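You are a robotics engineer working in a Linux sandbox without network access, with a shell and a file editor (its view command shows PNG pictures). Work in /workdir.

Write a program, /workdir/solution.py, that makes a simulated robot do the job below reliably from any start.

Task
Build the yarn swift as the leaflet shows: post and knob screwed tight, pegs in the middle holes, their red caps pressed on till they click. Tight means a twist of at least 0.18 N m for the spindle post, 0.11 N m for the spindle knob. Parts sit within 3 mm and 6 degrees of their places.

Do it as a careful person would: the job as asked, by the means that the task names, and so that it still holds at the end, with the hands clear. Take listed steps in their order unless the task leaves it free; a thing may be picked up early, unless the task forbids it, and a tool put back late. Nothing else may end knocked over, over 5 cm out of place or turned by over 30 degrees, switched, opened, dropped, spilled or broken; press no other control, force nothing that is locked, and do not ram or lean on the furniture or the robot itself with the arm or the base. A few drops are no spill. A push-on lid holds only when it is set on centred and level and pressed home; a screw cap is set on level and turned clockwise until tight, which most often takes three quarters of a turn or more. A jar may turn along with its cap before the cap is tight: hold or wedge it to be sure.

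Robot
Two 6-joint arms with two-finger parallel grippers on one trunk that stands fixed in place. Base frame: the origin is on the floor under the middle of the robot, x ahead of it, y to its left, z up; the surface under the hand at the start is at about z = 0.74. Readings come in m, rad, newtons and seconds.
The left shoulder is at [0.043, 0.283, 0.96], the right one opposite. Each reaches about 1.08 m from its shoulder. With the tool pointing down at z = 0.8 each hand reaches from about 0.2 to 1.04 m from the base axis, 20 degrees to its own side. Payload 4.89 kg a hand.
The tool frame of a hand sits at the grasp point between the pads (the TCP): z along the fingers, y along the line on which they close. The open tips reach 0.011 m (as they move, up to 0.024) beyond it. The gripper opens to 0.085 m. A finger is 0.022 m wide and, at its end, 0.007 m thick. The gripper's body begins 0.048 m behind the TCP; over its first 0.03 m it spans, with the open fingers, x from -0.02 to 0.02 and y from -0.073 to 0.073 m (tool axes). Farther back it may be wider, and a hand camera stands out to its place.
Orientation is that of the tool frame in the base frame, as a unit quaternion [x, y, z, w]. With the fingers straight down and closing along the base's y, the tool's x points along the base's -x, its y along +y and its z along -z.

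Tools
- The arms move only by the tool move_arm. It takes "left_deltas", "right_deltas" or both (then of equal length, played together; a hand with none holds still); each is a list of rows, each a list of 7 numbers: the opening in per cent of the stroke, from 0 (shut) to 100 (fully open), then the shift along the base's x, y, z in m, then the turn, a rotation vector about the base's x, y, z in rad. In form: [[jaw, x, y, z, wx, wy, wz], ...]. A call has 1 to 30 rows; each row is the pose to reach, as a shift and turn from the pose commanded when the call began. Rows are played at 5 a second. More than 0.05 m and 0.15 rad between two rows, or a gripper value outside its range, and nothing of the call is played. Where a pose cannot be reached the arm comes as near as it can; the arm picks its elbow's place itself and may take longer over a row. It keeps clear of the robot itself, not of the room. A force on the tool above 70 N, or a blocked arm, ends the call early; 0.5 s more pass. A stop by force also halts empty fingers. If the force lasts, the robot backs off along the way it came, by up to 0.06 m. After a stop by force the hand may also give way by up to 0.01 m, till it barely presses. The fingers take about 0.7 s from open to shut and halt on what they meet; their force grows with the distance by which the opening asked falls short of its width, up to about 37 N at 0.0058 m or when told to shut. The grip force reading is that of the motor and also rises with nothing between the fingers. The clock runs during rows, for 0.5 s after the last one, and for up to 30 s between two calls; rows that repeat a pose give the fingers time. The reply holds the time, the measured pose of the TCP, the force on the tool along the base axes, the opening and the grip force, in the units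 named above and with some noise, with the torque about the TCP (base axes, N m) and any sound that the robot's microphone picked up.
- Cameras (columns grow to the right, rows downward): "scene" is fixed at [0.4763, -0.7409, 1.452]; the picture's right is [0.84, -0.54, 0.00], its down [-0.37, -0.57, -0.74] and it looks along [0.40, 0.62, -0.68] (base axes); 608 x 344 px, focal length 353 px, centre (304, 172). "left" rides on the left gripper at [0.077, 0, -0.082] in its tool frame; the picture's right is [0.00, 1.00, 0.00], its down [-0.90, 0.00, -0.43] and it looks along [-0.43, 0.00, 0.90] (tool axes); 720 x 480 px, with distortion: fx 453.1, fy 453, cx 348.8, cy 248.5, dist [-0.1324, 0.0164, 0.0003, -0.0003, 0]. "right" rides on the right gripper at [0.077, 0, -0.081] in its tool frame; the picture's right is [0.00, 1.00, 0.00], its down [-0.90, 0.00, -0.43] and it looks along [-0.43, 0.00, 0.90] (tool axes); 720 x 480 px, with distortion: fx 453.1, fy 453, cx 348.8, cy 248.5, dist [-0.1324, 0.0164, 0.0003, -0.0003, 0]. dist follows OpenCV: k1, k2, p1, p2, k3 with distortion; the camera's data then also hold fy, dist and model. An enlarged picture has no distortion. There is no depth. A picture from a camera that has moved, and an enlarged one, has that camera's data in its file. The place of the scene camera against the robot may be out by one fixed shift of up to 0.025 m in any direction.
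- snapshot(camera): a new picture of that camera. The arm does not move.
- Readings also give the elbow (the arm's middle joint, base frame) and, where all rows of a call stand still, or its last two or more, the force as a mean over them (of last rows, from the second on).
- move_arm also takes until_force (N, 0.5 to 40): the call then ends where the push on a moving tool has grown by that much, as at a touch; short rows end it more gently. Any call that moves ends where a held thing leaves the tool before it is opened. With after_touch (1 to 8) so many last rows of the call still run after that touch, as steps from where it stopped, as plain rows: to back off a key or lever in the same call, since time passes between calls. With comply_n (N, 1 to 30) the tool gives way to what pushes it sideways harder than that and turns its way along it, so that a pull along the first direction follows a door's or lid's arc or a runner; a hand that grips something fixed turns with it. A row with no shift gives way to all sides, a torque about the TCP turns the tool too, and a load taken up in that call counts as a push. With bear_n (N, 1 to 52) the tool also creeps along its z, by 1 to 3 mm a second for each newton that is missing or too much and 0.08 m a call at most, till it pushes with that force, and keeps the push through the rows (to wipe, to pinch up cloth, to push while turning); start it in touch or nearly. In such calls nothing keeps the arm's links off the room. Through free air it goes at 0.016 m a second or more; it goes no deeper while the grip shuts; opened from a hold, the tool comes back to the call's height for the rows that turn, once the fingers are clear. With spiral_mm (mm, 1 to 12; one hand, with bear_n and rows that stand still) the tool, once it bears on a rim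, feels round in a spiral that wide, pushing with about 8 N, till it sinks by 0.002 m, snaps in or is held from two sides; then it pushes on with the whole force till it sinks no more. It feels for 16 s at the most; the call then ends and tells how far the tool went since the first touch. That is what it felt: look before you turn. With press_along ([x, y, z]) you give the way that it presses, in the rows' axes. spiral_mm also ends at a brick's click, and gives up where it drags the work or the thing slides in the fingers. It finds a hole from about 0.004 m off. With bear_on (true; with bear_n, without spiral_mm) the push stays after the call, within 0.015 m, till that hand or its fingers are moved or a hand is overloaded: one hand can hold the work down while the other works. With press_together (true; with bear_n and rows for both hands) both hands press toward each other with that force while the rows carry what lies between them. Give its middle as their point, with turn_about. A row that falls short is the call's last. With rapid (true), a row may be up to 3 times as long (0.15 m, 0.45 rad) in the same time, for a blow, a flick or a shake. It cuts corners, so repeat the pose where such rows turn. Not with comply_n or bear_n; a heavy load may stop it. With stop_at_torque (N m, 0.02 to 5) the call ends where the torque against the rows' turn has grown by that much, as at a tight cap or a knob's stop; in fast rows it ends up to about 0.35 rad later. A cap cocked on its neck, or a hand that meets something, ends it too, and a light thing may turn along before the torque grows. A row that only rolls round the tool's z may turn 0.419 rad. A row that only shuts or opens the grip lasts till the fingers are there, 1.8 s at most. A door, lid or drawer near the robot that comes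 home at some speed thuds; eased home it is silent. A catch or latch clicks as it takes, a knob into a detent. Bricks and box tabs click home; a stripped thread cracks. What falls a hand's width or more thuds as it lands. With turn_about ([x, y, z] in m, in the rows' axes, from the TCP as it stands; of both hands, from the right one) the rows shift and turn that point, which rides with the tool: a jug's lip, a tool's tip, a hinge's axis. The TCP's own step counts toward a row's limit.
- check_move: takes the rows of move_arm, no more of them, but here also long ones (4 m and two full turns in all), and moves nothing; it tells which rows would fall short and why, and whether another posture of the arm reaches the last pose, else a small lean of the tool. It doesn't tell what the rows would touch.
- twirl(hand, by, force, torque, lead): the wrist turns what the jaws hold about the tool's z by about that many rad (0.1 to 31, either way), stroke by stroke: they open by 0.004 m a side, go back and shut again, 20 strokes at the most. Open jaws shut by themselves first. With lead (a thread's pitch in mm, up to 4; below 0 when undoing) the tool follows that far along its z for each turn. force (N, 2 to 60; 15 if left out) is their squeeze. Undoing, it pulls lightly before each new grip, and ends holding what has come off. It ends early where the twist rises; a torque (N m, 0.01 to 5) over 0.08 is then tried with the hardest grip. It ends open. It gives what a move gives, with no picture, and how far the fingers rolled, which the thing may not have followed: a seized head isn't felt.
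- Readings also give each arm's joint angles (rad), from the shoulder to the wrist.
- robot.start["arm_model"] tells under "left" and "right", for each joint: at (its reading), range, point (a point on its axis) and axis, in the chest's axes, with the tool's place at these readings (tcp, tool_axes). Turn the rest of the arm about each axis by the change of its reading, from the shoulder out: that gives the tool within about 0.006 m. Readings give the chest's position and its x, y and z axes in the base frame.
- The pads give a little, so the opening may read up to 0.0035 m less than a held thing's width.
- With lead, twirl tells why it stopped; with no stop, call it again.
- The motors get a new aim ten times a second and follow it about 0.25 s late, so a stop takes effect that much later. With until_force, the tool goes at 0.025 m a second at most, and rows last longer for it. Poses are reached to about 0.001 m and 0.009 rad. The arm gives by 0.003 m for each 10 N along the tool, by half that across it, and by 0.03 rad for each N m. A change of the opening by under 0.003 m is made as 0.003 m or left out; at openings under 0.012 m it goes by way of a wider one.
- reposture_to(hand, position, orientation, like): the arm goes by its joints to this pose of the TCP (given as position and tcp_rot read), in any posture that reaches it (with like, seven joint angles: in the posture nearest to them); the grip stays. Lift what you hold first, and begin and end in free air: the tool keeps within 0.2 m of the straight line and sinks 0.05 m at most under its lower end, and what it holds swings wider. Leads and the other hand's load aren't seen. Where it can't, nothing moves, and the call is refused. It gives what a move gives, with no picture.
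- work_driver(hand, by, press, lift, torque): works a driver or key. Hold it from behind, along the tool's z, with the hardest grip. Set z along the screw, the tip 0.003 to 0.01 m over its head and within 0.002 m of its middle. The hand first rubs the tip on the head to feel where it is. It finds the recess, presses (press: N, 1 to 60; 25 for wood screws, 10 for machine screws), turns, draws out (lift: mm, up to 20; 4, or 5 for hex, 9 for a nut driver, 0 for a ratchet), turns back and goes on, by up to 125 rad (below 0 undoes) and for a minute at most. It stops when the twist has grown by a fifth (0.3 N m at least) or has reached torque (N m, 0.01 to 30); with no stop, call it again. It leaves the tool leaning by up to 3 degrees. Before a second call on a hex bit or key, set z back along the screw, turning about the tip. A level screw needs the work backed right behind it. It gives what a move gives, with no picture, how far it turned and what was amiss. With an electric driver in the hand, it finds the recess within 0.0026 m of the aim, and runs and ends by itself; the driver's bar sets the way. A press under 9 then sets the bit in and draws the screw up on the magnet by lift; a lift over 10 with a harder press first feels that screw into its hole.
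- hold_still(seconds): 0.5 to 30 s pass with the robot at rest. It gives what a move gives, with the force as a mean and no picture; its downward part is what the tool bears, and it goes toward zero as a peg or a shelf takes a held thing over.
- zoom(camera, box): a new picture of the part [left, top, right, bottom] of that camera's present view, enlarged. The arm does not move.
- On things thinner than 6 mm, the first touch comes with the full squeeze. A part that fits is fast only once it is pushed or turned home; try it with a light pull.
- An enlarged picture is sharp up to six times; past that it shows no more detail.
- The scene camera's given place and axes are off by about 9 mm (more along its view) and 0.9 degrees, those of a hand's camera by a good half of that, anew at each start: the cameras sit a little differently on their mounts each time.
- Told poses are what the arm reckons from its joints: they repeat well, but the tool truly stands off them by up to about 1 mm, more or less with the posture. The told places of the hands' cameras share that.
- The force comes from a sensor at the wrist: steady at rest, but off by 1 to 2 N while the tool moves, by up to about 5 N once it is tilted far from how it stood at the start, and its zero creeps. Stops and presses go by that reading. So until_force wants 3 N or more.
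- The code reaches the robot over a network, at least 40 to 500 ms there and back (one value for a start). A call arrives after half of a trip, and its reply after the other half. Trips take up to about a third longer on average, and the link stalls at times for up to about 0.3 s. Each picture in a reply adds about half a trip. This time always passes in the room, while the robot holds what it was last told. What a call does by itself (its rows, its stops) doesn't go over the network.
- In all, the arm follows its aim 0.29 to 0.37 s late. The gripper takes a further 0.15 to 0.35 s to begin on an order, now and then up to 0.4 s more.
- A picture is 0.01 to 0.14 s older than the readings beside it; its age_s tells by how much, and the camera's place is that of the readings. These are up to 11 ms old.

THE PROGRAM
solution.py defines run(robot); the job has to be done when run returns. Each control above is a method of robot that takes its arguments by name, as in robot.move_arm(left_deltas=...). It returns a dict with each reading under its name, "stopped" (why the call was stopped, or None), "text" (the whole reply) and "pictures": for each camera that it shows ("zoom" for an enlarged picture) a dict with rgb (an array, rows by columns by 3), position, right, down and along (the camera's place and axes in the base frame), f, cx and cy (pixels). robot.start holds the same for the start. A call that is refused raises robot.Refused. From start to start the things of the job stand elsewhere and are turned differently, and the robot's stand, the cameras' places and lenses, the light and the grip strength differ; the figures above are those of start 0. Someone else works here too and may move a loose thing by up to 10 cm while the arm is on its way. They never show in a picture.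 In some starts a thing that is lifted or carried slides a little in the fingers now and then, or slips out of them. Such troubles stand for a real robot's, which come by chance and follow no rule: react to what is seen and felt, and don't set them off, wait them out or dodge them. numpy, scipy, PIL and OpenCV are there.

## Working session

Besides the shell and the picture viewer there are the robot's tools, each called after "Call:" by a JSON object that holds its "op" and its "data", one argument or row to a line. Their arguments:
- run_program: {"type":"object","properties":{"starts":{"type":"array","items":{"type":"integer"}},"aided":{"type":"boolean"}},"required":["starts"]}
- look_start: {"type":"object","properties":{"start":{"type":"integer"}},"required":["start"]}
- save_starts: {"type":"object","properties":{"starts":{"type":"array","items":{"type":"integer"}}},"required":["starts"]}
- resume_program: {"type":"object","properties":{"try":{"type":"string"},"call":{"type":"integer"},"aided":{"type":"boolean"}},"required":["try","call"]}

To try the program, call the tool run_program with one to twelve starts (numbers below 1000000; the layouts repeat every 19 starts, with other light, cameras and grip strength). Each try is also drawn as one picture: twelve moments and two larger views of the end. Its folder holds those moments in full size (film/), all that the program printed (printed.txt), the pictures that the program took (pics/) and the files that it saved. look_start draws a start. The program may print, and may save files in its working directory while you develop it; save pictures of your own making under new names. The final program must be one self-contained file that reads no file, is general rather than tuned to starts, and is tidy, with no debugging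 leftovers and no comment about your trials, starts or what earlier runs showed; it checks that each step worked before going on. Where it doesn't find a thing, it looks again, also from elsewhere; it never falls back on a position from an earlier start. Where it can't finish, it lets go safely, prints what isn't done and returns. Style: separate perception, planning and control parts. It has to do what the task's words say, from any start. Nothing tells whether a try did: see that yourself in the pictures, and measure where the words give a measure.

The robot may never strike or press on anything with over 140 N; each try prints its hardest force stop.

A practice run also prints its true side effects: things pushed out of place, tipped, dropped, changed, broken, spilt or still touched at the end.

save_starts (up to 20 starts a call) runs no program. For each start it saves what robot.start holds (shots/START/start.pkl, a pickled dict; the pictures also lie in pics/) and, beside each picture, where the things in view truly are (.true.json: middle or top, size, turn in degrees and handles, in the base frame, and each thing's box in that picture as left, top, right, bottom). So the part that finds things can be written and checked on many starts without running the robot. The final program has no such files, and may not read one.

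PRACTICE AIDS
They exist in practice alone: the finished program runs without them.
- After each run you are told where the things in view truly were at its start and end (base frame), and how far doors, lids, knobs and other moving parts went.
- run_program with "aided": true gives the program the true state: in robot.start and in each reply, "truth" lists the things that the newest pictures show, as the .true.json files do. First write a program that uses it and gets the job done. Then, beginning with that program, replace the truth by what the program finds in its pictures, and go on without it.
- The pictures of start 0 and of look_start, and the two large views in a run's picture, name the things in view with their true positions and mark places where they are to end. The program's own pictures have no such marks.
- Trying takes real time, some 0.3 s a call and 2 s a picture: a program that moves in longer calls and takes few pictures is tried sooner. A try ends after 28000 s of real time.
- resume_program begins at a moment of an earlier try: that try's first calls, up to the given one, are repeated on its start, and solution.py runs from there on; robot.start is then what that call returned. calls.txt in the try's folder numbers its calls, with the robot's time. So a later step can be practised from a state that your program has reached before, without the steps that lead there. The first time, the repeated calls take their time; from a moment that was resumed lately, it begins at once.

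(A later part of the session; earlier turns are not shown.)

```bash
cd /workdir; cat dev/dip.py exp/note.py exp/go.py exp/p54.py; cat dev/lg.sh dev/at.py
```

```text
exec(open('/workdir/dev/sv.py').read())
def note(*a): pass
def pairs(run):
    L=[l.replace('[',' ').replace(']',' ').split() for l in open(f'/workdir/runs/{run}/log.txt')]; out=[]; holes=[]
    for w in L:
        if len(w)<2 or not w[0].isdigit(): continue
        if w[1]=='STATE': st=int(w[0])
        if w[1]=='swift' and w[2]=='True': snap=int(w[0])
        if w[1]=='hole': holes.append(int(w[0]))
        if w[1]=='START': out.append((st,snap,holes[-2],holes[-1],float(w[3]),float(w[5]),float(w[7])))
    return out
def rocked(scene,view,arm,frame,load,spread,tries):
    obs=scene.solids([arm])+load; ax=frame[:3,:3]
    fits=[fit_shape([view],alone(arm.kind),frame@pose(rotation=turn((0,1,0),a)),spread,obs,ax,reach=1.5*MM) for a in tries]
    return max(fits,key=lambda f:f.support)
def job(run):
    res=[]; last=None
    for st,snap,a,b,bias,dip,r in pairs(run):
        if last!=(st,snap):
            w=state(run,st); refit_swift(w.scene,views(run,snap,snap,w,.015)); last=(st,snap); sc=w.scene
        va,vb=views(run,a,a,w)[0],views(run,b,b,w)[0]
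        seat=min(sc.steps[-2],key=lambda s:np.linalg.norm(va.project(sc.place_of(s)[:3,3])-va.size/2)); arm=arm_of(sc,seat); place=sc.place_of(seat)
        load=lambda h:[s.grown(MM) for s in Part('peg',shifted(place,UP*h)).solids()]
        loc=to_local(arm.frame,place[:3,3]); sg=np.sign(loc[0])
        f1=rocked(sc,va,arm,arm.frame,load(.021),(.7*MM,.7*MM,.3*MM,.003,.01,.02),[0])
        f2=rocked(sc,vb,arm,f1.frame,load(.0115),(.1*MM,.1*MM,.1*MM,.002,.02,.01),sg*np.array([0,.015,.03]))
        z1,z2=to_world(f1.frame,loc)[2],to_world(f2.frame,loc)[2]
        res.append(f'{a} b{bias:+.2f} r{r:+.2f} old{dip:+.1f} new{(z1-z2)*1000:+.1f} z{(z1-place[2,3])*1000:+.1f} s{f1.support:.2f} {f2.support:.2f}')
    return run+'\n'+'\n'.join('   |   '.join(res[i:i+2]) for i in range(0,len(res),2))
if __name__=='__main__':
    from multiprocessing import Pool
    with Pool(2) as P: print('\n'.join(P.map(job,sys.argv[1:],1)))

import pickle, base64, traceback, time, zlib
np.set_printoptions(suppress=True,precision=2,linewidth=200)
class Spy:
    calls=0; t=0
    def __init__(self,robot): self._r=robot; self.start=robot.start; self.Refused=robot.Refused
    def __getattr__(self,name):
        f=getattr(self._r,name)
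        def g(**k):
            r=f(**k); Spy.calls+=1; Spy.t=r.get('time_s',Spy.t)
            if r.get('heard'): note('  HEARD',name,r['heard'],[l for l in r['text'].split('\n') if 'snap' in l.lower()][:2] if 'snap' in r['heard'] else '')
            if r.get('stopped') and not ({'until_force','bear_n'}&set(k)): note('  STOPPED',r['stopped'])
            return r
        return g
def note(*a):
    with open('log.txt','a') as f: print(Spy.calls,*[round(float(x),3) if isinstance(x,(float,np.floating)) else x for x in a],file=f)
def save_state(w):
    c=w.scene
    st=dict(calls=Spy.calls,parts=[(p.frame,p.state,p.origin) for p in c.parts],seats=[None if s.part is None else c.parts.index(s.part) for s in c.seats],fast=[s.fast for s in c.seats],
      leaf=None if c.leaflet is None else (c.leaflet.frame,c.leaflet.half),
      plain={k:v for k,v in vars(c).items() if isinstance(v,(np.ndarray,float,int,bool,str,type(None))) or k=='holder_seats'},
      hands={s:dict(mount=h.mount,aim=h.aim,opening=h.opening,aim_readings=h.aim_readings,first_tool=h.first_tool,
         first_picture={k:(v if k!='rgb' else np.zeros_like(v)) for k,v in h.first_picture.items()},
         load=None if h.load is None else c.parts.index(h.load),grasp=None if h.grasp is None else dict(vars(h.grasp))) for s,h in w.hands.items()})
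    open(f'state_{Spy.calls}.z','wb').write(zlib.compress(pickle.dumps(st))); note('STATE',round(Spy.t))
def load_state(robot,blob):
    st=pickle.loads(zlib.decompress(base64.b64decode(blob))); robot.start.setdefault('pictures',{})
    for s in st['hands']: robot.start['pictures'][s]=st['hands'][s]['first_picture']
    w=Builder(robot); c=w.scene; Spy.calls=st['calls']; vars(c).update(st['plain']); c.site=c.base if c.site is None else c.site
    for p,(f,s,o) in zip(c.parts,st['parts']): p.frame,p.state,p.origin=f,s,o
    for s,i in zip(c.seats,st['seats']): s.part=None if i is None else c.parts[i]
    for s,f in zip(c.seats,st.get('fast',[i is not None for i in st['seats']])): s.fast=f
    c.leaflet=None if st['leaf'] is None else Solid(*st['leaf'])
    for s,d in st['hands'].items():
        h=w.hands[s]; vars(h).update(d); h.load=None if d['load'] is None else c.parts[d['load']]; h.grasp=None if d['grasp'] is None else Grasp(**d['grasp'])
    return w
def begin(robot):
    robot=Spy(robot)
    if 'BLOBS' in globals(): return load_state(robot,BLOBS[min(BLOBS,key=lambda t:abs(t-robot.start['time_s']))])
    if 'BLOB' in globals(): return load_state(robot,BLOB)
    w=Builder(robot); w.first_look(); w.choose_site(); note('site',w.scene.base[:2,3],yaw_of(w.scene.base)); save_state(w); return w
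MOST_TROUBLES=6
def run(robot):
    try:
        w=begin(robot)
        try: w.build(); note('BUILT'); print('BUILT')
        except Trouble as e: note('GAVE UP',e)
        w.stand_clear()
    except Exception: note('CRASH',traceback.format_exc()); print(traceback.format_exc()[-600:])
PLAN={0:[('cap',2,(.06,0,.87))],16:[('upper base',2,.4)],2:[('peg',3,.5)],7:[('peg',2,.3)],8:[('washer',1,(.09,.785,.80))],11:[('spacer',1,(.09,.785,.80)),('peg',4,.7)]}
FORCE={0:[('nudge','lower base',1,'post')]}
PROBED=(3,4,6,9,5,12)
def me(w): return IDS.get(tuple(w.link.robot.start['left_position']))
_start_peg=Builder.start_peg; _probed=set()
def start_peg(self,hand,seat,goal,bias):
    if me(self) in PROBED and seat not in _probed:
        _probed.add(seat)
        for b in (.75,-.05,1.2,-.5):
            note('PROBE',b,len(self.scene.built(True))-4); _start_peg(self,hand,seat,goal,b*MM); hand.rise(9.5*MM,2*MM)
        note('REAL')
    aim=_start_peg(self,hand,seat,goal,bias)
    if me(self) in PROBED and aim is not None:
        for h0,h in ((11.5,7),(7,3)):
            hand.lower(aim,h0*MM,h*MM)
            note('DEEPER',h); height_of_hole(self.scene,hand.close_up(mouth_of(self.scene,seat),.03),seat,[s.grown(MM) for s in hand.load.solids()])
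        global PEG_NEXT; PEG_NEXT=3*MM
    return aim
Builder.start_peg=start_peg
_lower=Hand.lower; PEG_NEXT=None
def lower(self,goal,start,end):
    global PEG_NEXT
    if PEG_NEXT is not None: start,PEG_NEXT=PEG_NEXT,None
    return _lower(self,goal,start,end)
Hand.lower=lower
_co=Builder.carry_out
def carry_out(self,move):
    if Spy.t>2300: raise RuntimeError('time cap')
    return _co(self,move)
Builder.carry_out=carry_out
#!/bin/bash
# lg.sh RUN FROM TO : log lines between two calls
awk -v a=$2 -v b=$3 '$1>=a && $1<=b' /workdir/runs/$1/log.txt | grep -v "${4:-check\|  firm\|slid?}" | cut -c1-150
# at.py RUN FROM TO [scale]: pictures taken between two calls -> /tmp/a.png
import sys,glob; sys.path[:0]=['/workdir']
from tools import *
def pics(run,a,b):
    calls=[l.split() for l in open(f'/workdir/runs/{run}/calls.txt') if l[0].isdigit()]
    shots=[int(c[0]) for c in calls if c[3] in('zoom','snapshot')]
    f=[x for x in sorted(glob.glob(f'/workdir/runs/{run}/pics/*.png'),key=lambda x:int(x.split('/')[-1].split('_')[0])) if not x.split('/')[-1].startswith('000')]
    shots=shots[len(shots)-len(f):]
    return [(c,x) for c,x in zip(shots,f) if a<=c<=b]
if __name__=='__main__':
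    out=[]
    for spec in sys.argv[1].split(','):
        run,a,b=spec.split(':'); out+=pics(run,int(a),int(b))
    print([c for c,x in out]); sc=float(sys.argv[2]) if len(sys.argv)>2 else .5
    montage([x for c,x in out],min(len(out),int(2/sc)),'/tmp/a.png',sc)
```

```bash
cd /workdir; sed -n 1,380p src/b_perception.py
```

```text
# ======================================================================================
# Perception
# ======================================================================================

OFF_TABLE, TABLE, RED, BRASS, DARK_WOOD, LIGHT_WOOD, WHITE, GREY, OTHER = range(9)


class View:
    """One picture with its camera; mount corrects the camera's told place and axes."""

    def __init__(self, picture, mount=np.zeros(6), fingers=()):
        self.rgb = picture["rgb"]
        self.fingers = list(fingers)
        self.focal = np.array([picture["f"], picture.get("fy", picture["f"])])
        self.centre = np.array([picture["cx"], picture["cy"]])
        self.size = np.array(self.rgb.shape[1::-1])
        self.lens = np.zeros(5) if picture.get("dist") is None else np.array(picture["dist"])
        left, _, right = np.linalg.svd(np.column_stack([picture[k] for k in ("right", "down", "along")]))
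        self.told = pose(picture["position"], left @ right)
        self.mount_on(mount)
        self._tensors, self._materials = {}, None

    def mount_on(self, mount):
        self.frame = self.told @ pose(mount[:3], Rotation.from_rotvec(mount[3:6]).as_matrix())
        self.eye = self.frame[:3, 3]

    def project(self, points):
        local = to_local(self.frame, points)
        depth = np.maximum(local[..., 2], 0.01)
        x, y = np.clip(local[..., 0] / depth, -1.4, 1.4), np.clip(local[..., 1] / depth, -1.4, 1.4)
        k1, k2, p1, p2, k3 = self.lens
        r2 = x * x + y * y
        gain = 1 + r2 * (k1 + r2 * (k2 + r2 * k3))
        bent = np.stack([x * gain + 2 * p1 * x * y + p2 * (r2 + 2 * x * x),
                         y * gain + 2 * p2 * x * y + p1 * (r2 + 2 * y * y)], -1)
        return bent * self.focal + self.centre

    def pixels_per_metre(self, points):
        return self.focal[0] / np.maximum(to_local(self.frame, points)[..., 2], 0.01)

    def sees(self, points, solids=(), margin=-0.4 * MM, finger_margin=2 * MM):
        pixels = self.project(points)
        seen = ((pixels > 4) & (pixels < self.size - 5)).all(-1) & (to_local(self.frame, points)[..., 2] > 0.03)
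        for solid, grown in [(s, finger_margin) for s in self.fingers] + [(s, margin) for s in solids]:
            seen[seen] = ~solid.hides(self.eye, points[seen], grown)
        return seen

    def colours(self, blur):
        """Redness, blueness and brightness, as logarithms: light and shade only shift them."""
        logs = np.log(cv2.GaussianBlur(self.rgb.astype(np.float32), (0, 0), blur) + 8)
        return np.dstack([logs[..., 0] - logs[..., 1], logs[..., 2] - logs[..., 1], logs[..., 1]])

    def edge_strength(self, pixels, normals, blur=1.0):
        """How fast the colour changes along the normals, scaled to the height of a step."""
        blur = max(1.0, round(float(blur) * 2) / 2)
        if blur not in self._tensors:
            colours = self.colours(blur) * np.float32([2.0, 1.3, 0.6])
            dx, dy = (cv2.Sobel(colours, cv2.CV_32F, i, 1 - i) * (blur + 1) / 4 for i in (1, 0))
            self._tensors[blur] = np.dstack([(dx * dx).sum(2), (dx * dy).sum(2), (dy * dy).sum(2)])
        pixels = pixels.astype(np.float32)
        tensor = cv2.remap(self._tensors[blur], pixels[..., 0], pixels[..., 1], cv2.INTER_LINEAR)
        nx, ny = normals[:, :1], normals[:, 1:]
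        across = tensor[..., 0] * nx * nx + 2 * tensor[..., 1] * nx * ny + tensor[..., 2] * ny * ny
        along = tensor[..., 0] + tensor[..., 2] - across
        return np.sqrt(np.maximum(across - along, 0))

    def materials(self):
        """Label each pixel by its colour against the table's; only the table top is labelled."""
        if self._materials is None:
            colours = self.colours(0.8)
            green = (colours[..., 0] + colours[..., 1] < -0.22) & (colours[..., 1] < -0.05) & (colours[..., 0] < 0)
            labels = np.full(green.shape, OFF_TABLE, np.uint8)
            if green.mean() > 0.03:
                labels[:] = OTHER
                red, blue, light = np.moveaxis(colours - np.median(colours[green], 0), -1, 0)
                labels[(red > 0.11) & (light > -0.15)] = LIGHT_WOOD
                labels[(red > 0.1) & (red < 0.28) & (blue > 0.05) & (light <= -0.15)] = GREY
                labels[(red > 0.05) & (red < 0.26) & (blue > 0.13) & (light > 0.05)] = WHITE
                labels[(red > 0.33) & (red + blue > 0.2) & (light < 0.08)] = DARK_WOOD
                labels[(red > 0.25) & (blue < -0.45)] = BRASS
                labels[red > 0.68] = RED
                labels[(np.abs(red) < 0.1) & (np.abs(blue) < 0.12)] = TABLE
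                labels[~convex_cover(labels == TABLE, 3000)] = OFF_TABLE
            self._materials = labels
        return self._materials


def convex_cover(mask, least_area):
    """The convex hull of all large patches of a mask."""
    opened = cv2.morphologyEx(mask.astype(np.uint8), cv2.MORPH_OPEN, np.ones((5, 5), np.uint8))
    contours, _ = cv2.findContours(opened, cv2.RETR_EXTERNAL, cv2.CHAIN_APPROX_SIMPLE)
    large = [contour for contour in contours if cv2.contourArea(contour) > least_area]
    cover = np.zeros(mask.shape, np.uint8)
    if large:
        cv2.fillConvexPoly(cover, cv2.convexHull(np.concatenate(large)), 1)
    return cover > 0


# --------------------------------------------------------------------------------------
# Fitting a shape's edges to pictures
# --------------------------------------------------------------------------------------

def circle_samples(x, z, radius, spacing):
    angles = np.linspace(0, 2 * np.pi, int(np.clip(2 * np.pi * radius / spacing, 20, 64)), endpoint=False)
    outward = np.column_stack([np.cos(angles), np.sin(angles), np.zeros_like(angles)])
    return outward * radius + (x, 0, z), np.cross(UP, outward), outward


def line_samples(start, end, spacing):
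    length = np.linalg.norm(end - start)
    count = int(np.ceil(length / spacing))
    shares = (np.arange(count) + 0.5) / count
    return start + shares[:, None] * (end - start), np.tile((end - start) / length, (count, 1))


def profile_samples(profile, eye, spacing):
    """The contour of a turned surface as it is seen from the eye."""
    closed = np.vstack([[0, profile[0, 1]], profile, [0, profile[-1, 1]]])
    steps = np.diff(closed, axis=0)
    normals = np.column_stack([steps[:, 1], -steps[:, 0]])
    samples = []
    for i, (radius, z) in enumerate(profile):
        points, tangents, outward = circle_samples(0, z, radius, spacing)
        facing = [((eye - points) * (outward * n[0] + UP * n[1])).sum(1) > 0 for n in normals[i:i + 2]]
        samples.append((points[facing[0] != facing[1]], tangents[facing[0] != facing[1]]))
    for (r0, z0), (r1, z1), (out, up) in zip(profile, profile[1:], normals[1:]):
        cosine = (out * r0 + up * (z0 - eye[2])) / (out * np.hypot(*eye[:2]) + 1e-12)
        if abs(cosine) < 1 and z1 - z0 > 1.5 * MM:
            for side in (-1, 1):
                outward = heading(np.arctan2(eye[1], eye[0]) + side * np.arccos(cosine))
                samples.append(line_samples(outward * r0 + UP * z0, outward * r1 + UP * z1, spacing))
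    return samples


def visible_edges(view, members, frame, obstacles):
    """Points on the visible edges of shapes that sit at fixed offsets from a frame.

    Gives the points in that frame, their pixels and the edges' normals in the picture.
    """
    own, points, tangents, owners = [], [], [], []
    for shape, offset in members:
        eye = to_local(frame @ offset, view.eye)
        spacing = max(1.2 * MM, 2.5 * np.linalg.norm(eye) / view.focal[0])
        samples = [(-1, line_samples(start, end, 3 * spacing)) for start, end in shape.lines]
        samples += [(-1, circle_samples(*rim, spacing)) for rim in shape.rims]
        for i, profile in enumerate(shape.profiles):
            samples += [(len(own) + i, sample) for sample in profile_samples(profile, eye, spacing)]
        for owner, sample in samples:
            points.append(to_world(offset, sample[0]))
            tangents.append(sample[1] @ offset[:3, :3].T)
            owners.append(np.full(len(sample[0]), owner))
        own += [solid.placed(frame @ offset) for solid in shape.solids]
    points, tangents, owners = np.concatenate(points), np.concatenate(tangents), np.concatenate(owners)
    seen = view.sees(to_world(frame, points), obstacles)
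    for i, solid in enumerate(own):
        seen &= (owners == i) | ~solid.hides(view.eye, to_world(frame, points), -0.3 * MM)
    points, tangents = points[seen], tangents[seen]
    pixels = view.project(to_world(frame, points))
    along = view.project(to_world(frame, points + tangents * MM)) - pixels
    normals = along[:, ::-1] * (1, -1) / (np.linalg.norm(along, axis=1, keepdims=True) + 1e-9)
    return points, pixels, normals


EDGE_FLOOR = 0.07


def match_edges(view, pixels, normals, reach):
    """The offset in pixels of the best edge along each normal, and whether there is one."""
    steps = np.linspace(-1, 1, int(np.clip(4 * reach.max(), 9, 61)))
    offsets = reach[:, None] * steps
    strength = view.edge_strength(pixels[:, None] + normals[:, None] * offsets[..., None], normals,
                                  np.median(reach) / 8)
    peaks = (strength[:, 1:-1] >= strength[:, :-2]) & (strength[:, 1:-1] >= strength[:, 2:])
    merit = peaks * np.minimum(strength[:, 1:-1], 0.6) * np.exp(-0.7 * steps[1:-1] ** 2)
    rows, best = np.arange(len(pixels)), merit.argmax(1) + 1
    before, at, after = (strength[rows, best + k] for k in (-1, 0, 1))
    fraction = 0.5 * (before - after) / np.minimum(before - 2 * at + after, -1e-9)
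    found = (merit.max(1) > 0) & (at > EDGE_FLOOR)
    return reach * (steps[best] + np.clip(fraction, -1, 1) * (steps[1] - steps[0])), found


@dataclass
class Fit:
    frame: np.ndarray
    support: float      # share of the visible edges that the pictures confirm
    count: int

    def beats(self, other, margin):
        """Tell whether this fit is better than another, and not just because less of it is in view."""
        return (self.support > other.support + margin
                and self.count * (self.support - 0.3) > other.count * (other.support - 0.3))


def search_shift(views, members, frame, obstacles, directions, reach, grid=25):
    """Shift a frame within a plane to where the pictures show its edges best; also give the score."""
    steps = np.linspace(-reach, reach, grid)
    shifts = np.array(list(itertools.product(steps, steps))) @ directions
    total, count = np.zeros(len(shifts)), 1
    for view in views:
        points, _, normals = visible_edges(view, members, frame, obstacles)
        if len(points):
            thin = slice(None, None, len(points) // 250 + 1)
            world = to_world(frame, points[thin])
            blur = np.median(view.pixels_per_metre(world)) * (steps[1] - steps[0]) * 0.6
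            strength = view.edge_strength(view.project(world[:, None] + shifts), normals[thin], blur)
            total, count = total + np.minimum(strength, 0.35).sum(0), count + len(world)
    return shifted(frame, shifts[total.argmax()]), total.max() / count


def fit_shape(views, members, frame, spread, obstacles=(), axes=np.eye(3), search=0.0, reach=3 * MM):
    """Fit the pose of shapes to the edges in pictures.

    spread tells how unsure the pose is: three shifts and three turns, along the given axes.
    """
    spread, prior = np.array(spread, float), frame
    free = spread > 0
    if search:
        plane = axes.T[np.argsort(-spread[:3], kind="stable")[:2]]
        frame, _ = search_shift(views, members, frame, obstacles, plane, search)
    basis = np.kron(np.eye(2), axes)[:, free]
    support, count = 0.0, 0
    for reach in (reach, reach * 0.7, reach * 0.5, 1.0 * MM, 0.7 * MM, 0.7 * MM):
        rows, errors, sizes, count = [], [], [], 0
        for view in views:
            points, pixels, normals = visible_edges(view, members, frame, obstacles)
            if len(points) < 3:
                continue
            world = to_world(frame, points)
            scale = view.pixels_per_metre(world)
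            offsets, found = match_edges(view, pixels, normals, np.maximum(reach * scale, 2.0))
            slope = np.column_stack([((view.project(world + step) - pixels) * normals).sum(1) / 1e-4
                                     for step in np.eye(3) * 1e-4])
            rows.append(np.hstack([slope, np.cross(world - frame[:3, 3], slope)])[found] @ basis)
            errors.append(offsets[found])
            sizes.append(np.maximum(0.25 * reach * scale, 0.5)[found])
            count += len(points)
        if sum(map(len, errors)) < 8:
            return Fit(frame, 0.0, count)
        rows, errors, sizes = np.concatenate(rows), np.concatenate(errors), np.concatenate(sizes)
        moved = change_between(prior, frame) @ basis
        stiffness = np.diag(spread[free] ** -2.0)
        step = np.zeros(free.sum())
        for _ in range(5):
            weights = min(1, 20 / len(errors)) / (sizes ** 2 + (errors - rows @ step) ** 2)
            weighted = rows.T * weights
            step = np.linalg.solve(weighted @ rows + stiffness, weighted @ errors - stiffness @ moved)
        frame = changed(frame, basis @ step)
        support = float((np.abs(errors - rows @ step) < 2.2 * sizes).sum() / count)
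    return Fit(frame, support, count)


def fit_likeliest(views, members, guesses, directions, reach, spread, obstacles=(), axes=np.eye(3)):
    """Shift each guess to where it fits the pictures best, refine the likeliest and give the best fit."""
    scored = [search_shift(views, members, guess, obstacles, directions, reach) for guess in guesses]
    likeliest = sorted(scored, key=lambda pair: -pair[1])[:4]
    return max((fit_shape(views, members, frame, spread, obstacles, axes, reach=reach / 3) for frame, _ in likeliest),
               key=lambda fit: fit.support)


def alone(kind):
    return [(SHAPES[kind], np.eye(4))]


ON_TABLE = (5 * MM, 5 * MM, 0, 0, 0, 0.1)
PROPPED = (5 * MM, 5 * MM, 5 * MM, 0.05, 0.05, 0.1)
LEVEL = np.eye(3)[:2]


# --------------------------------------------------------------------------------------
# Searching the table
# --------------------------------------------------------------------------------------

class TopView:
    """The materials on a level plane over the table, pooled from several views."""
    CELL = 2.5 * MM

    def __init__(self, views, obstacles=(), z=TABLE_Z + 0.016, xs=(0.45, 1.35), ys=(-0.85, 0.9)):
        grid = np.meshgrid(np.arange(*xs, self.CELL), np.arange(*ys, self.CELL), [z], indexing="ij")
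        self.points = np.stack(grid, -1)[:, :, 0]
        votes = np.zeros(self.points.shape[:2] + (OTHER + 1,), np.float32)
        for view in views:
            seen = view.sees(self.points, obstacles, 3 * MM, 6 * MM)
            pixels = np.rint(view.project(self.points[seen])).astype(int)
            rays = self.points[seen] - view.eye
            steepness = (rays[:, 2] / np.linalg.norm(rays, axis=1)) ** 4
            votes[(*np.nonzero(seen), view.materials()[pixels[:, 1], pixels[:, 0]])] += steepness
        self.seen = votes.sum(2) > 0
        self.shares = votes / np.maximum(votes.sum(2, keepdims=True), 1e-6)

    def erase(self, solids, margin, materials=range(OTHER + 1)):
        """Take known things out of the further search."""
        for solid in solids:
            level = self.points.copy()
            level[..., 2] = np.minimum(level[..., 2], solid.frame[2, 3])
            self.shares[solid.distance(level) < margin] *= ~np.isin(range(OTHER + 1), materials)

    def best_place(self, materials, length, width, ring=8 * MM):
        """Where a patch of this size fills best and its surround least: score, x, y and yaw.

        Without a width the patch is a disc as wide as length.
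        """
        filled = self.shares[..., list(materials)].sum(2)
        count = int(np.hypot(length, width or 0) / 2 / self.CELL + ring / self.CELL) + 2
        x, y = np.mgrid[-count:count + 1, -count:count + 1] * self.CELL
        best = (-1.0, 0.0, 0.0, 0.0)
        for yaw in np.arange(0, np.pi, width / length / 2) if width else [0.0]:
            along, across = x * np.cos(yaw) + y * np.sin(yaw), y * np.cos(yaw) - x * np.sin(yaw)
            out = np.maximum(abs(along) - length / 2, abs(across) - width / 2) if width else np.hypot(x, y) - length / 2
            inside, around = out < 0, (out > 3 * MM) & (out < 3 * MM + ring)
            kernel = inside / inside.sum() - around / around.sum()
            score = cv2.filter2D(filled, -1, kernel.astype(np.float32), borderType=cv2.BORDER_CONSTANT)
            cell = np.unravel_index(score.argmax(), score.shape)
            best = max(best, (float(score[cell]), *self.points[cell][:2], yaw))
        return best


def find_table_edge(views):
    """The x of the table's front edge."""
    top = TopView(views, z=TABLE_Z, ys=(-0.4, 0.4))
    return float(top.points[np.argmax(top.shares[..., TABLE].mean(1) > 0.4), 0, 0])


def find_leaflet(views):
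    """The leaflet as a slab that leans back from its lower edge, or None."""
    top = TopView(views, z=TABLE_Z, xs=(0.8, 1.3), ys=(-0.65, 0.65))
    covered = (top.seen & (top.shares[..., TABLE] < 0.5)).astype(np.uint8)
    broad = cv2.morphologyEx(covered, cv2.MORPH_OPEN, cv2.getStructuringElement(cv2.MORPH_ELLIPSE, (31, 31)))
    paper = convex_cover(covered & cv2.dilate(broad, np.ones((9, 9), np.uint8)), 2000)
    if not paper.any():
        return None
    contour = cv2.findContours(paper.astype(np.uint8), cv2.RETR_EXTERNAL, cv2.CHAIN_APPROX_NONE)[0][0]
    corners = cv2.approxPolyDP(contour, 4, True)[:, 0]
    corners = top.points[corners[:, 1], corners[:, 0]]
    sides = [(a, b) for a, b in zip(corners, np.roll(corners, 1, 0)) if abs(a[1] - b[1]) > max(abs(a[0] - b[0]), 0.15)]
    if not sides:
        return None
    a, b = min(sides, key=lambda side: side[0][0] + side[1][0])
    half = np.linalg.norm(b - a) / 2 + 0.015
    yaw = wrap(np.arctan2(b[1] - a[1], b[0] - a[0]) - np.pi / 2, np.pi)
    return box((0, -half, -0.15), (0.2, half, 0.32)).placed(pose((a + b) / 2, turn(UP, yaw) @ turn((0, 1, 0), 0.4)))


def find_washers(views):
    """Rough poses of the two washers on their holder."""
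    top = TopView(views)
    frames = []
    for _ in range(2):
        score, x, y, _ = top.best_place([BRASS], 0.028, None)
        if score > 0.2:
            frames.append(upright(x, y, TABLE_Z + HOLDER_SEAT))
            top.erase([cylinder(0.03, 0, 0.01).placed(frames[-1])], 0)
    return frames


def notch_evidence(views, kind, frame, obstacles):
    """How strongly edges run across the top of a bar where an open notch would have them."""
    _, width, height, notch = BARS[kind]
    marks = Shape([], [(np.array([x, -width / 3, height]), np.array([x, width / 3, height]))
                       for x in (-notch / 2, notch / 2)])
    strengths = [0.0]
    for view in views:
        points, pixels, normals = visible_edges(view, [(marks, np.eye(4))], frame, obstacles)
        if len(points) >= 4:
            across = pixels[:, None] + normals[:, None] * np.arange(-2, 2.1, 0.5)[:, None]
            strengths.append(view.edge_strength(across, normals).max(1).mean())
    return max(strengths)


def resting_poses(kind, x, y, yaw):
    """The ways in which a part can rest on the table at a place, the usual one first; yaw is where a long one points."""
    if kind in BARS:
        rolls = (0, np.pi / 2, -np.pi / 2, np.pi) + (2.62, -2.62) * (kind == "lower base")
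        return [resting(kind, x, y, yaw, roll=roll) for roll in rolls]
    if kind == "peg":
        yaws = [yaw + off + turned for off in (0, -0.08, 0.08) for turned in (0, np.pi)]
        return [resting(kind, x, y, angle, np.pi / 2) for angle in yaws] + [resting(kind, x, y)]
    poses = [upright(x, y)]
    if kind in ("knob", "cap"):
```

```bash
cd /workdir; sed -n 381,734p src/b_perception.py
```

```text
        poses.append(resting(kind, x, y, pitch=np.pi))
    pitches = {"washer": (), "cap": (np.pi / 4, np.pi / 2, 1.94, 2.48)}.get(kind, (np.pi / 2,))
    return poses + [resting(kind, x, y, angle, pitch) for pitch in pitches for angle in np.arange(36) * np.pi / 18]


def propped_poses(kind, x, y, yaw):
    """The ways in which a part can lean or lie on other things at a place."""
    flat, leaning = resting_poses(kind, x, y, yaw)[:4 if kind in BARS else 2 if kind == "peg" else 1], []
    if kind in BARS:
        leaning = [resting(kind, x, y, yaw, side * pitch, roll * np.pi / 2)
                   for side in (-1, 1) for pitch in (0.07, 0.14, 0.22, 0.32) for roll in range(4)]
        leaning += [resting(kind, x, y, yaw, roll=roll) for roll in (0.3, 0.6, -0.3, -0.6)]
    elif kind == "peg":
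        leaning = [resting(kind, x, y, yaw + turned, np.pi / 2 + side * pitch)
                   for turned in (0, np.pi) for pitch in (0.16, 0.23, 0.32, 0.45) for side in (-1, 1)]
    return leaning + [shifted(frame, UP * height) for frame in flat for height in (HOLDER_SIZE[2], RACK_SIZE[2])]


def fit_resting(views, kind, x, y, yaw, obstacles):
    """Fit a part near a place to pictures from several sides, trying less usual poses while it fits poorly.

    A cap is too round to tell its attitude from afar.
    """
    poses = resting_poses(kind, x, y, yaw)
    fit = fit_likeliest(views, alone(kind), poses[:1], LEVEL, 0.012, ON_TABLE, obstacles)
    for guesses, spread, enough, gain in ((poses[1:], ON_TABLE, 0.5 if kind == "cap" else 0.75, 0.03),
                                          (propped_poses(kind, x, y, yaw), PROPPED, 0.6, 0.13)):
        if guesses and fit.support < enough:
            other = fit_likeliest(views, alone(kind), guesses, LEVEL, 0.018 if kind in BARS else 0.012, spread, obstacles)
            note("  other pose", kind, fit.support, fit.count, other.support, other.count, other.frame[:3, 3], other.frame[2, :3])
            fit = other if other.beats(fit, gain) else fit
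    note(" found?", kind, fit.frame[:3, 3], fit.frame[2, :3], fit.support, fit.count)
    return fit


def find_bars(top, views, kinds, obstacles):
    """Find those of a pair of bars that are named in kinds: a dict of their poses."""
    if not kinds:
        return {}
    frames = []
    for _ in kinds:
        score, x, y, yaw = top.best_place(MATERIALS[kinds[0]], *BARS[kinds[0]][:2])
        if score > 0.3:
            frames.append(fit_shape(views, alone(kinds[0]), upright(x, y, yaw=yaw), ON_TABLE, obstacles, reach=8 * MM).frame)
            top.erase(Part(kinds[0], frames[-1]).solids(), 7 * MM)
    frames.sort(key=lambda frame: -notch_evidence(views, kinds[0], frame, obstacles))
    if len(frames) < len(kinds):
        return {}
    return {kind: fit_resting(views, kind, *frame[:2, 3], yaw_of(frame), obstacles).frame
            for kind, frame in zip(kinds, frames)}


def find_rack(views, obstacles):
    """The pose of the peg rack, or None."""
    top = TopView(views, obstacles)
    score, x, y, yaw = top.best_place([GREY], *RACK_SIZE[:2])
    if score < 0.15:
        return None
    members = alone("rack") + [(SHAPES["peg"], seat) for seat in rack_seats(np.eye(4))]
    return fit_shape(views, members, upright(x, y, yaw=yaw), (0.02, 0.01, 0, 0, 0, 0.1), obstacles, search=0.025, reach=5 * MM).frame


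PALE = [LIGHT_WOOD, WHITE, GREY, OTHER]
MATERIALS = {"lower base": [DARK_WOOD], "upper base": [DARK_WOOD], "lower arm": PALE[:2], "upper arm": PALE[:2],
             "cap": [RED], "washer": [BRASS], "knob": [DARK_WOOD], "spacer": [WHITE], "peg": PALE, "post": PALE,
             "rack": [GREY], "holder": [GREY]}
# The length and width of the patch by which a small part shows from above; no width stands for a disc.
PATCHES = {"cap": (0.024, None), "washer": (0.028, None), "knob": (0.031, None), "spacer": (0.036, None),
           "peg": (0.085, 0.016), "post": (0.036, None)}
# The patches to look for at each height: of what lies on the table, of what lies on a bar, of a standing peg.
SEARCH_PLANES = {0.016: PATCHES, 0.03: PATCHES, 0.06: {"peg": (0.018, None)}}


def find_small(top, views, kind, patch, obstacles):
    """The pose of one more small part of this kind, or None."""
    for _ in range(3):
        score, x, y, yaw = top.best_place(MATERIALS[kind], *patch)
        if score < 0.2:
            break
        note(" small", kind, score)
        fit = fit_resting(views, kind, x, y, yaw, obstacles)
        shown = (fit.support > 0.5 and fit.count > 200) if kind == "peg" else (fit.support > 0.4 and fit.count > 30)
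        if shown and clearance(placed_spheres(kind, fit.frame), obstacles) > -6 * MM:
            top.erase(Part(kind, fit.frame).solids(), 7 * MM)
            return fit.frame
        top.erase([cylinder(0.015, 0, 0.01).placed(upright(x, y))], 6 * MM)
    return None


# --------------------------------------------------------------------------------------
# Keeping the scene up to date
# --------------------------------------------------------------------------------------

def find_fixtures(scene, views, washers):
    """Enter the table, the leaflet, the washers on their holder and the pegs in their rack."""
    scene.table_edge, scene.leaflet = find_table_edge(views), find_leaflet(views)
    scene.holder_seats = washers
    for part, frame in zip(scene.all_of("washer"), washers):
        part.settle(frame)
    scene.one("holder").settle(upright(*(washers[0] + washers[1])[:2, 3] / 2), "fixed")
    rack = scene.one("rack")
    rack.settle(find_rack(views, scene.solids()), "fixed")
    for part, frame in zip(scene.all_of("peg"), [] if rack.frame is None else rack_seats(rack.frame)):
        part.settle(frame)


def shows(scene, views, kind, frame, without):
    """Fit a part near a pose; give the pose found, or None where the pictures speak against it."""
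    fit = fit_shape(views, alone(kind), frame, ON_TABLE, scene.solids(without))
    note("  check", kind, (fit.frame - frame)[:3, 3] * 1000, fit.support, fit.count)
    if fit.count < 20:
        return frame
    return fit.frame if fit.support > 0.4 else None


def surely_shows(scene, views, kind, frame):
    """Tell whether both the edges and the colour in the pictures put a part at a pose."""
    solids = scene.solids()
    fit = fit_shape(views, alone(kind), frame, ON_TABLE, solids)
    body = max(SHAPES[kind].solids, key=lambda solid: solid.half.prod())
    points = to_world(frame @ body.frame, [body.half * (0.6 * heading(angle) + 0.4 * UP) for angle in range(6)])
    labels = [view.materials()[y, x] for view in views
              for x, y in np.rint(view.project(points[view.sees(points, solids)])).astype(int)]
    note("  there?", kind, fit.support, fit.count, np.isin(labels, MATERIALS[kind]).sum(), len(labels))
    return fit.support > 0.45 and np.isin(labels, MATERIALS[kind]).sum() > 0.5 * len(labels)


def unknown_things(scene, views, height):
    """The top view at a height over the table, without the colours of what is known there."""
    top = TopView(views, scene.solids(), TABLE_Z + height)
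    top.erase([scene.leaflet] if scene.leaflet else [], 0.035)
    for part in scene.parts:
        if part.state not in ("lost", "held"):
            top.erase(part.solids(), 5 * MM, MATERIALS[part.kind] + [GREY, OTHER])
    return top


def find_on_table(scene, views):
    known = scene.solids()
    for height, patches in SEARCH_PLANES.items():
        if not scene.in_state("lost"):
            return
        top = unknown_things(scene, views, height)
        for kinds in (list(BARS)[:2], list(BARS)[2:]):
            lost = [kind for kind in kinds if scene.one(kind).state == "lost" and patches is PATCHES]
            for kind, frame in find_bars(top, views, lost, known).items():
                scene.one(kind).settle(frame)
        for kind, patch in patches.items():
            for part in scene.all_of(kind):
                if part.state == "lost":
                    part.settle(find_small(top, views, kind, patch, known))


def find_lost(scene, views):
    """Look for lost parts in their rack or on their holder, all over the table, and in their seats."""
    for part in scene.in_state("lost"):
        for frame in scene.stores(part.kind):
            if part.state == "lost" and surely_shows(scene, views, part.kind, frame):
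                part.settle(frame)
    find_on_table(scene, views)
    for part in scene.in_state("lost") if scene.built(False) else ():
        for seat in scene.open_seats():
            if (part.state == "lost" and seat.kind == part.kind and seat.part is None
                    and surely_shows(scene, views, part.kind, scene.place_of(seat))):
                scene.fill(seat, part)


def members_of(seats):
    return [(SHAPES[seat.kind], seat.place) for seat in seats]


def fit_cross(views, seats, frame, spread, obstacles):
    """Fit the swift's foot or its arms near a pose; where that fits poorly, try all other turns too."""
    fit = fit_shape(views, members_of(seats), frame, spread, obstacles, reach=4 * MM)
    if fit.support > 0.7 or fit.count < 100:
        return fit
    period = np.pi if len(seats) == 1 else np.pi / 2
    guesses = [frame @ upright(0, 0, 0, yaw) for yaw in np.arange(-period / 2, period / 2, 0.04)]
    scores = [search_shift(views, members_of(seats[:2]), guess, obstacles, LEVEL, 4 * MM, 5)[1] for guess in guesses]
    turned = fit_shape(views, members_of(seats), guesses[np.argmax(scores)], spread, obstacles, reach=6 * MM)
    return turned if turned.support > fit.support + 0.03 else fit


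def refit_swift(scene, views, load=()):
    """Follow turns and small shifts of the swift's foot and arms; tell whether the pictures agree with it."""
    agrees = True
    for turns in (False, True):
        seats = scene.built(turns)
        if not seats:
            scene.move_swift(scene.base, scene.base)
            continue
        frame = scene.rotor if turns else scene.base
        others = scene.solids([seat.part for seat in seats]) + list(load)
        fit = fit_cross(views, seats, frame, (MM, MM, 0, 0, 0, 0.1) if turns else ON_TABLE, others)
        note("swift", turns, (fit.frame - frame)[:3, 3] * 1000, wrap(yaw_of(fit.frame) - yaw_of(frame)), fit.support, fit.count)
        if fit.support < 0.4 or fit.count < 100:
            agrees &= fit.count < 100
        elif turns:
            scene.move_swift(scene.base, fit.frame)
        else:
            scene.move_swift(fit.frame, shifted(scene.rotor, (fit.frame - frame)[:3, 3]))
    return agrees


def find_swift(scene, views):
    """Find the swift again after it was shoved."""
    seats = scene.built(False)
    if len(seats) == 1:
        scene.vacate(seats[0])
        return
    others = scene.solids(scene.in_state("built"))
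    _, x, y, yaw = TopView(views, others).best_place([DARK_WOOD], BASE_LENGTH, BASE_WIDTH)
    guesses = [scene.base, upright(x, y, yaw=yaw_of(scene.base) + wrap(yaw - yaw_of(scene.base), np.pi / 2))]
    base = fit_likeliest(views, members_of(seats[:2]), guesses, LEVEL, 0.015, ON_TABLE, others).frame
    scene.move_swift(base, base @ inverse(scene.base) @ scene.rotor)
    refit_swift(scene, views)


def update_scene(scene, views):
    """Bring the scene up to date from wide pictures of the whole table."""
    if scene.built(False) and not refit_swift(scene, views):
        find_swift(scene, views)
    on_axis = [seat for seat in scene.seats if seat.part is not None and seat.kind not in ("peg", "cap")]
    on_arms = [seat for seat in scene.seats if seat.part is not None and seat.kind in ("peg", "cap")]
    for seat in on_arms or on_axis[-1:]:
        if shows(scene, views, seat.kind, seat.part.frame, [seat.part]) is None:
            scene.vacate(seat)
    for part in scene.in_state("loose"):
        frame = shows(scene, views, part.kind, part.frame, [part])
        if frame is None or flat_distance(frame, part.frame) > 2 * MM:
            part.settle(frame)
    find_lost(scene, views)


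def locate_part(scene, views, part):
    """The pose of a part from close by, or None where it is not there; one on the table may prove to be toppled."""
    others = scene.solids([part])
    fit = fit_shape(views, alone(part.kind), part.frame, ON_TABLE, others, search=6 * MM, reach=2 * MM)
    note("inspect", part.kind, (fit.frame - part.frame)[:3, 3] * 1000, fit.support, fit.count)
    on_table = SHAPES[part.kind].bottom(part.frame) < TABLE_Z + 2 * MM
    if part.state == "loose" and on_table and fit.support < (0.9 if part.kind == "cap" else 0.75 if part.kind in BARS else 0.6):
        axis = long_axis(part.kind, part.frame)
        x, y, _ = to_world(part.frame, body_middle(part.kind))
        guesses = resting_poses(part.kind, x, y, np.arctan2(axis[1], axis[0]))
        guesses += [shifted(fit.frame, axis * step) for step in np.arange(-7, 8) * 0.015 if part.kind in BARS]
        other = fit_likeliest(views, alone(part.kind), guesses, LEVEL, 8 * MM, ON_TABLE, others)
        note("  or", other.frame[2, :3], other.support, other.count)
        fit = other if other.support > 0.6 and other.beats(fit, 0.08) else fit
    return fit.frame if fit.support > 0.45 else None


def locate_load(views, part, tool, pads, obstacles=()):
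    """The pose of a held part, which may have slid down or swung between the pads; None where it is not seen.

    One picture tells little of a small part's distance, so that is left alone while the part sits firm.
    """
    axes, long = tool[:3, :3], part.kind in BARS or part.kind in ("peg", "post")
    spread = (2 * MM, MM, 0, 0, 0.005 * long, 0.01)
    firm = fit_shape(views, alone(part.kind), part.frame, spread, obstacles, axes, reach=2 * MM)
    note("in hand", part.kind, change_between(part.frame, firm.frame) @ np.kron(np.eye(2), axes) * 1000, firm.support, firm.count)
    aside = abs(to_local(tool, firm.frame[:3, 3])[0] - to_local(tool, part.frame[:3, 3])[0])
    if firm.support > (0.9 if long else 0.7) and aside < 1.3 * MM:
        return firm.frame
    swings = np.arange(-0.6, 0.61, 0.05) if part.kind in BARS else np.arange(-0.2, 0.21, 0.1) * (part.kind != "cap")
    guesses = [pose(pads, turn(axes[:, 1], swing)) @ shifted(part.frame, -pads - 5 * MM * UP) for swing in swings]
    directions = np.array([UP, axes[:, 0] * (0.3 if long else 0.05)])
    spread = ((2 if long else 0.4) * MM, MM, 5 * MM, 0, 0.1 * (part.kind != "cap"), 0.01)
    slid = fit_likeliest(views, alone(part.kind), guesses, directions, 0.01, spread, obstacles, axes)
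    note("   slid?", change_between(part.frame, slid.frame) @ np.kron(np.eye(2), axes) * 1000, slid.support, slid.count)
    risen = to_world(slid.frame, to_local(part.frame, pads))[2] - pads[2] > 1.5 * MM
    best = slid if slid.support > firm.support + (0.25 if risen else 0.08 if long else -0.03) else firm
    note("   SLID" if best is slid else "   firm")
    return best.frame if best.support > 0.5 else None


def mouth_of(scene, seat):
    """The point at which a part first meets the swift."""
    return scene.place_of(seat)[:3, 3] + UP * (0 if seat.kind == "peg" else seat.entry - 5 * MM)


def arm_of(scene, seat):
    """The swift's arm that has the hole for a peg's seat."""
    return scene.one("lower arm" if abs(seat.place[1, 3]) < 0.01 else "upper arm")


def height_of_hole(scene, view, seat, load):
    """How high a peg's hole stands, from the way in which its arm has rocked about the hub."""
    arm = arm_of(scene, seat)
    spread = (0.7 * MM, 0.7 * MM, 0.3 * MM, 0.03, 0.03, 0.03)
    fit = fit_shape([view], alone(arm.kind), arm.frame, spread, scene.solids([arm]) + load, reach=2.5 * MM)
    note("  hole", (fit.frame @ inverse(arm.frame) @ scene.place_of(seat) - scene.place_of(seat))[:3, 3] * 1000, fit.support, fit.count)
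    return (fit.frame @ inverse(arm.frame) @ scene.place_of(seat))[2, 3]


def locate_seat(scene, view, seat, load):
    """The pose that a part has to take, from a close picture of what it goes onto; None where that has gone."""
    place, spread = scene.place_of(seat), (2 * MM, 2 * MM, 0, 0, 0, 0)
    if seat.kind in ("upper base", "post"):
        target = scene.one("lower base")
    elif seat.kind == "peg":
        target = arm_of(scene, seat)
        spread = (2 * MM, 2 * MM, MM, 0, 0, 0.01)
    elif seat.kind == "cap":
        target = min(scene.all_of("peg"), key=lambda peg: flat_distance(peg.frame, place))
        spread = (3 * MM, 3 * MM, MM, 0.02, 0.02, 0)
    else:
        target = scene.one("post")
    members = [(STUD if seat.kind == "post" else SHAPES[target.kind], inverse(place) @ target.frame)]
    fit = fit_shape([view], members, place, spread, scene.solids([target]) + load, search=3 * MM, reach=1.5 * MM)
    note("seat", seat.kind, (fit.frame - place)[:3, 3] * 1000, fit.support, fit.count)
    if fit.count < 15 and seat.kind not in ("peg", "cap"):
        return place
    return pose(fit.frame[:3, 3], place[:3, :3]) if fit.support > 0.4 else None


# --------------------------------------------------------------------------------------
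# Calibrating a hand's camera
# --------------------------------------------------------------------------------------

def calibrate(views, washers, mount):
    """Find how a camera truly sits on its hand, from several views of the two washers.

    Gives the mount, the washers' poses and the share of their edges that agree with both.
    """
    values = np.concatenate([mount, *[frame[:3, 3] for frame in washers]])
    expected = np.concatenate([np.zeros(6), values[6:]])
    spread = np.array([6 * MM] * 3 + [0.01] * 3 + [0.02, 0.02, 0.001] * 2)
    support = 0.0
    for search, tolerance in ((28 * MM, 0.5 * MM), (8 * MM, 0.3 * MM), (3 * MM, 0.2 * MM), (MM, 0.1 * MM)):
        matches, count = [], 1
        pair = [(SHAPES["washer"], pose(position)) for position in values[6:].reshape(2, 3)]
        for view, i in itertools.product(views, (0, 1)):
            view.mount_on(values)
            frame = search_shift([view], pair, np.eye(4), (), LEVEL, search)[0] @ pair[i][1]
            fit = fit_shape([view], alone("washer"), frame, (0.02, 0.02, 0.01, 0, 0, 0), search=search / 5)
            points, pixels, normals = visible_edges(view, alone("washer"), fit.frame, ())
            count += len(points)
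            if fit.support > 0.4 and len(points) > 30:
                scale = view.pixels_per_metre(to_world(fit.frame, points))
                offsets, found = match_edges(view, pixels, normals, np.maximum(0.7 * MM * scale, 2.0))
                edges = pixels + normals * offsets[:, None]
                matches.append((view, i, points[found], edges[found], normals[found], scale[found]))

        def errors(values):
            rows = []
            for view, i, points, edges, normals, scale in matches:
                view.mount_on(values)
                pixels = view.project(points + values[6 + 3 * i:9 + 3 * i])
                rows.append(((edges - pixels) * normals).sum(1) / scale / tolerance)
            return np.concatenate(rows + [(values - expected) / spread])

        values = least_squares(errors, values, loss="soft_l1", x_scale=spread).x
        support = float((np.abs(errors(values)[:-12]) * tolerance < 0.5 * MM).sum() / count)
    return values[:6], [pose(values[6:9]), pose(values[9:12])], support
```

```bash
cd /workdir; grep -n "TROUBLE\|HEARD\|GAVE\|BUILT\|CRASH" runs/054_start12/log.txt | cut -c1-160; echo; grep -n "TROUBLE\|HEARD\|GAVE\|BUILT\|CRASH\|DROP" runs/054_start0/log.txt | cut -c1-160; echo;  grep -n "TROUBLE\|HEARD\|GAVE\|BUILT\|CRASH\|DROP" runs/054_start6/log.txt | cut -c1-160
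```

```text
476:738 TROUBLE the seat of the cap is not where it was
591:900   HEARD move_arm thud 
618:933 TROUBLE something fell
905:1212   HEARD move_arm snap, snap ['heard: snap, snap']
919:1233   HEARD move_arm snap, snap ['heard: snap, snap']
987:1280 CRASH Traceback (most recent call last):
989:    try: w.build(); note('BUILT'); print('BUILT')

136:269 TROUBLE the spacer is not where it was
347:618   HEARD move_arm thud 
348:619 TROUBLE the cap left the left hand
384:666 TROUBLE the cap does not sit right between the fingers
412:711   HEARD move_arm thud 
414:713 TROUBLE the cap is not seen in its seat
601:761   HEARD move_arm thud, thud, thud 
603:762   HEARD move_arm thud, thud 
694:804 TROUBLE something fell
935:961 TROUBLE something is in the way of the peg
1043:1009 CRASH Traceback (most recent call last):
1045:    try: w.build(); note('BUILT'); print('BUILT')

165:320 TROUBLE the knob could not be gripped
555:840   HEARD move_arm snap, snap ['heard: snap, snap']
569:861   HEARD move_arm snap, snap ['heard: snap, snap']
585:886 BUILT
```

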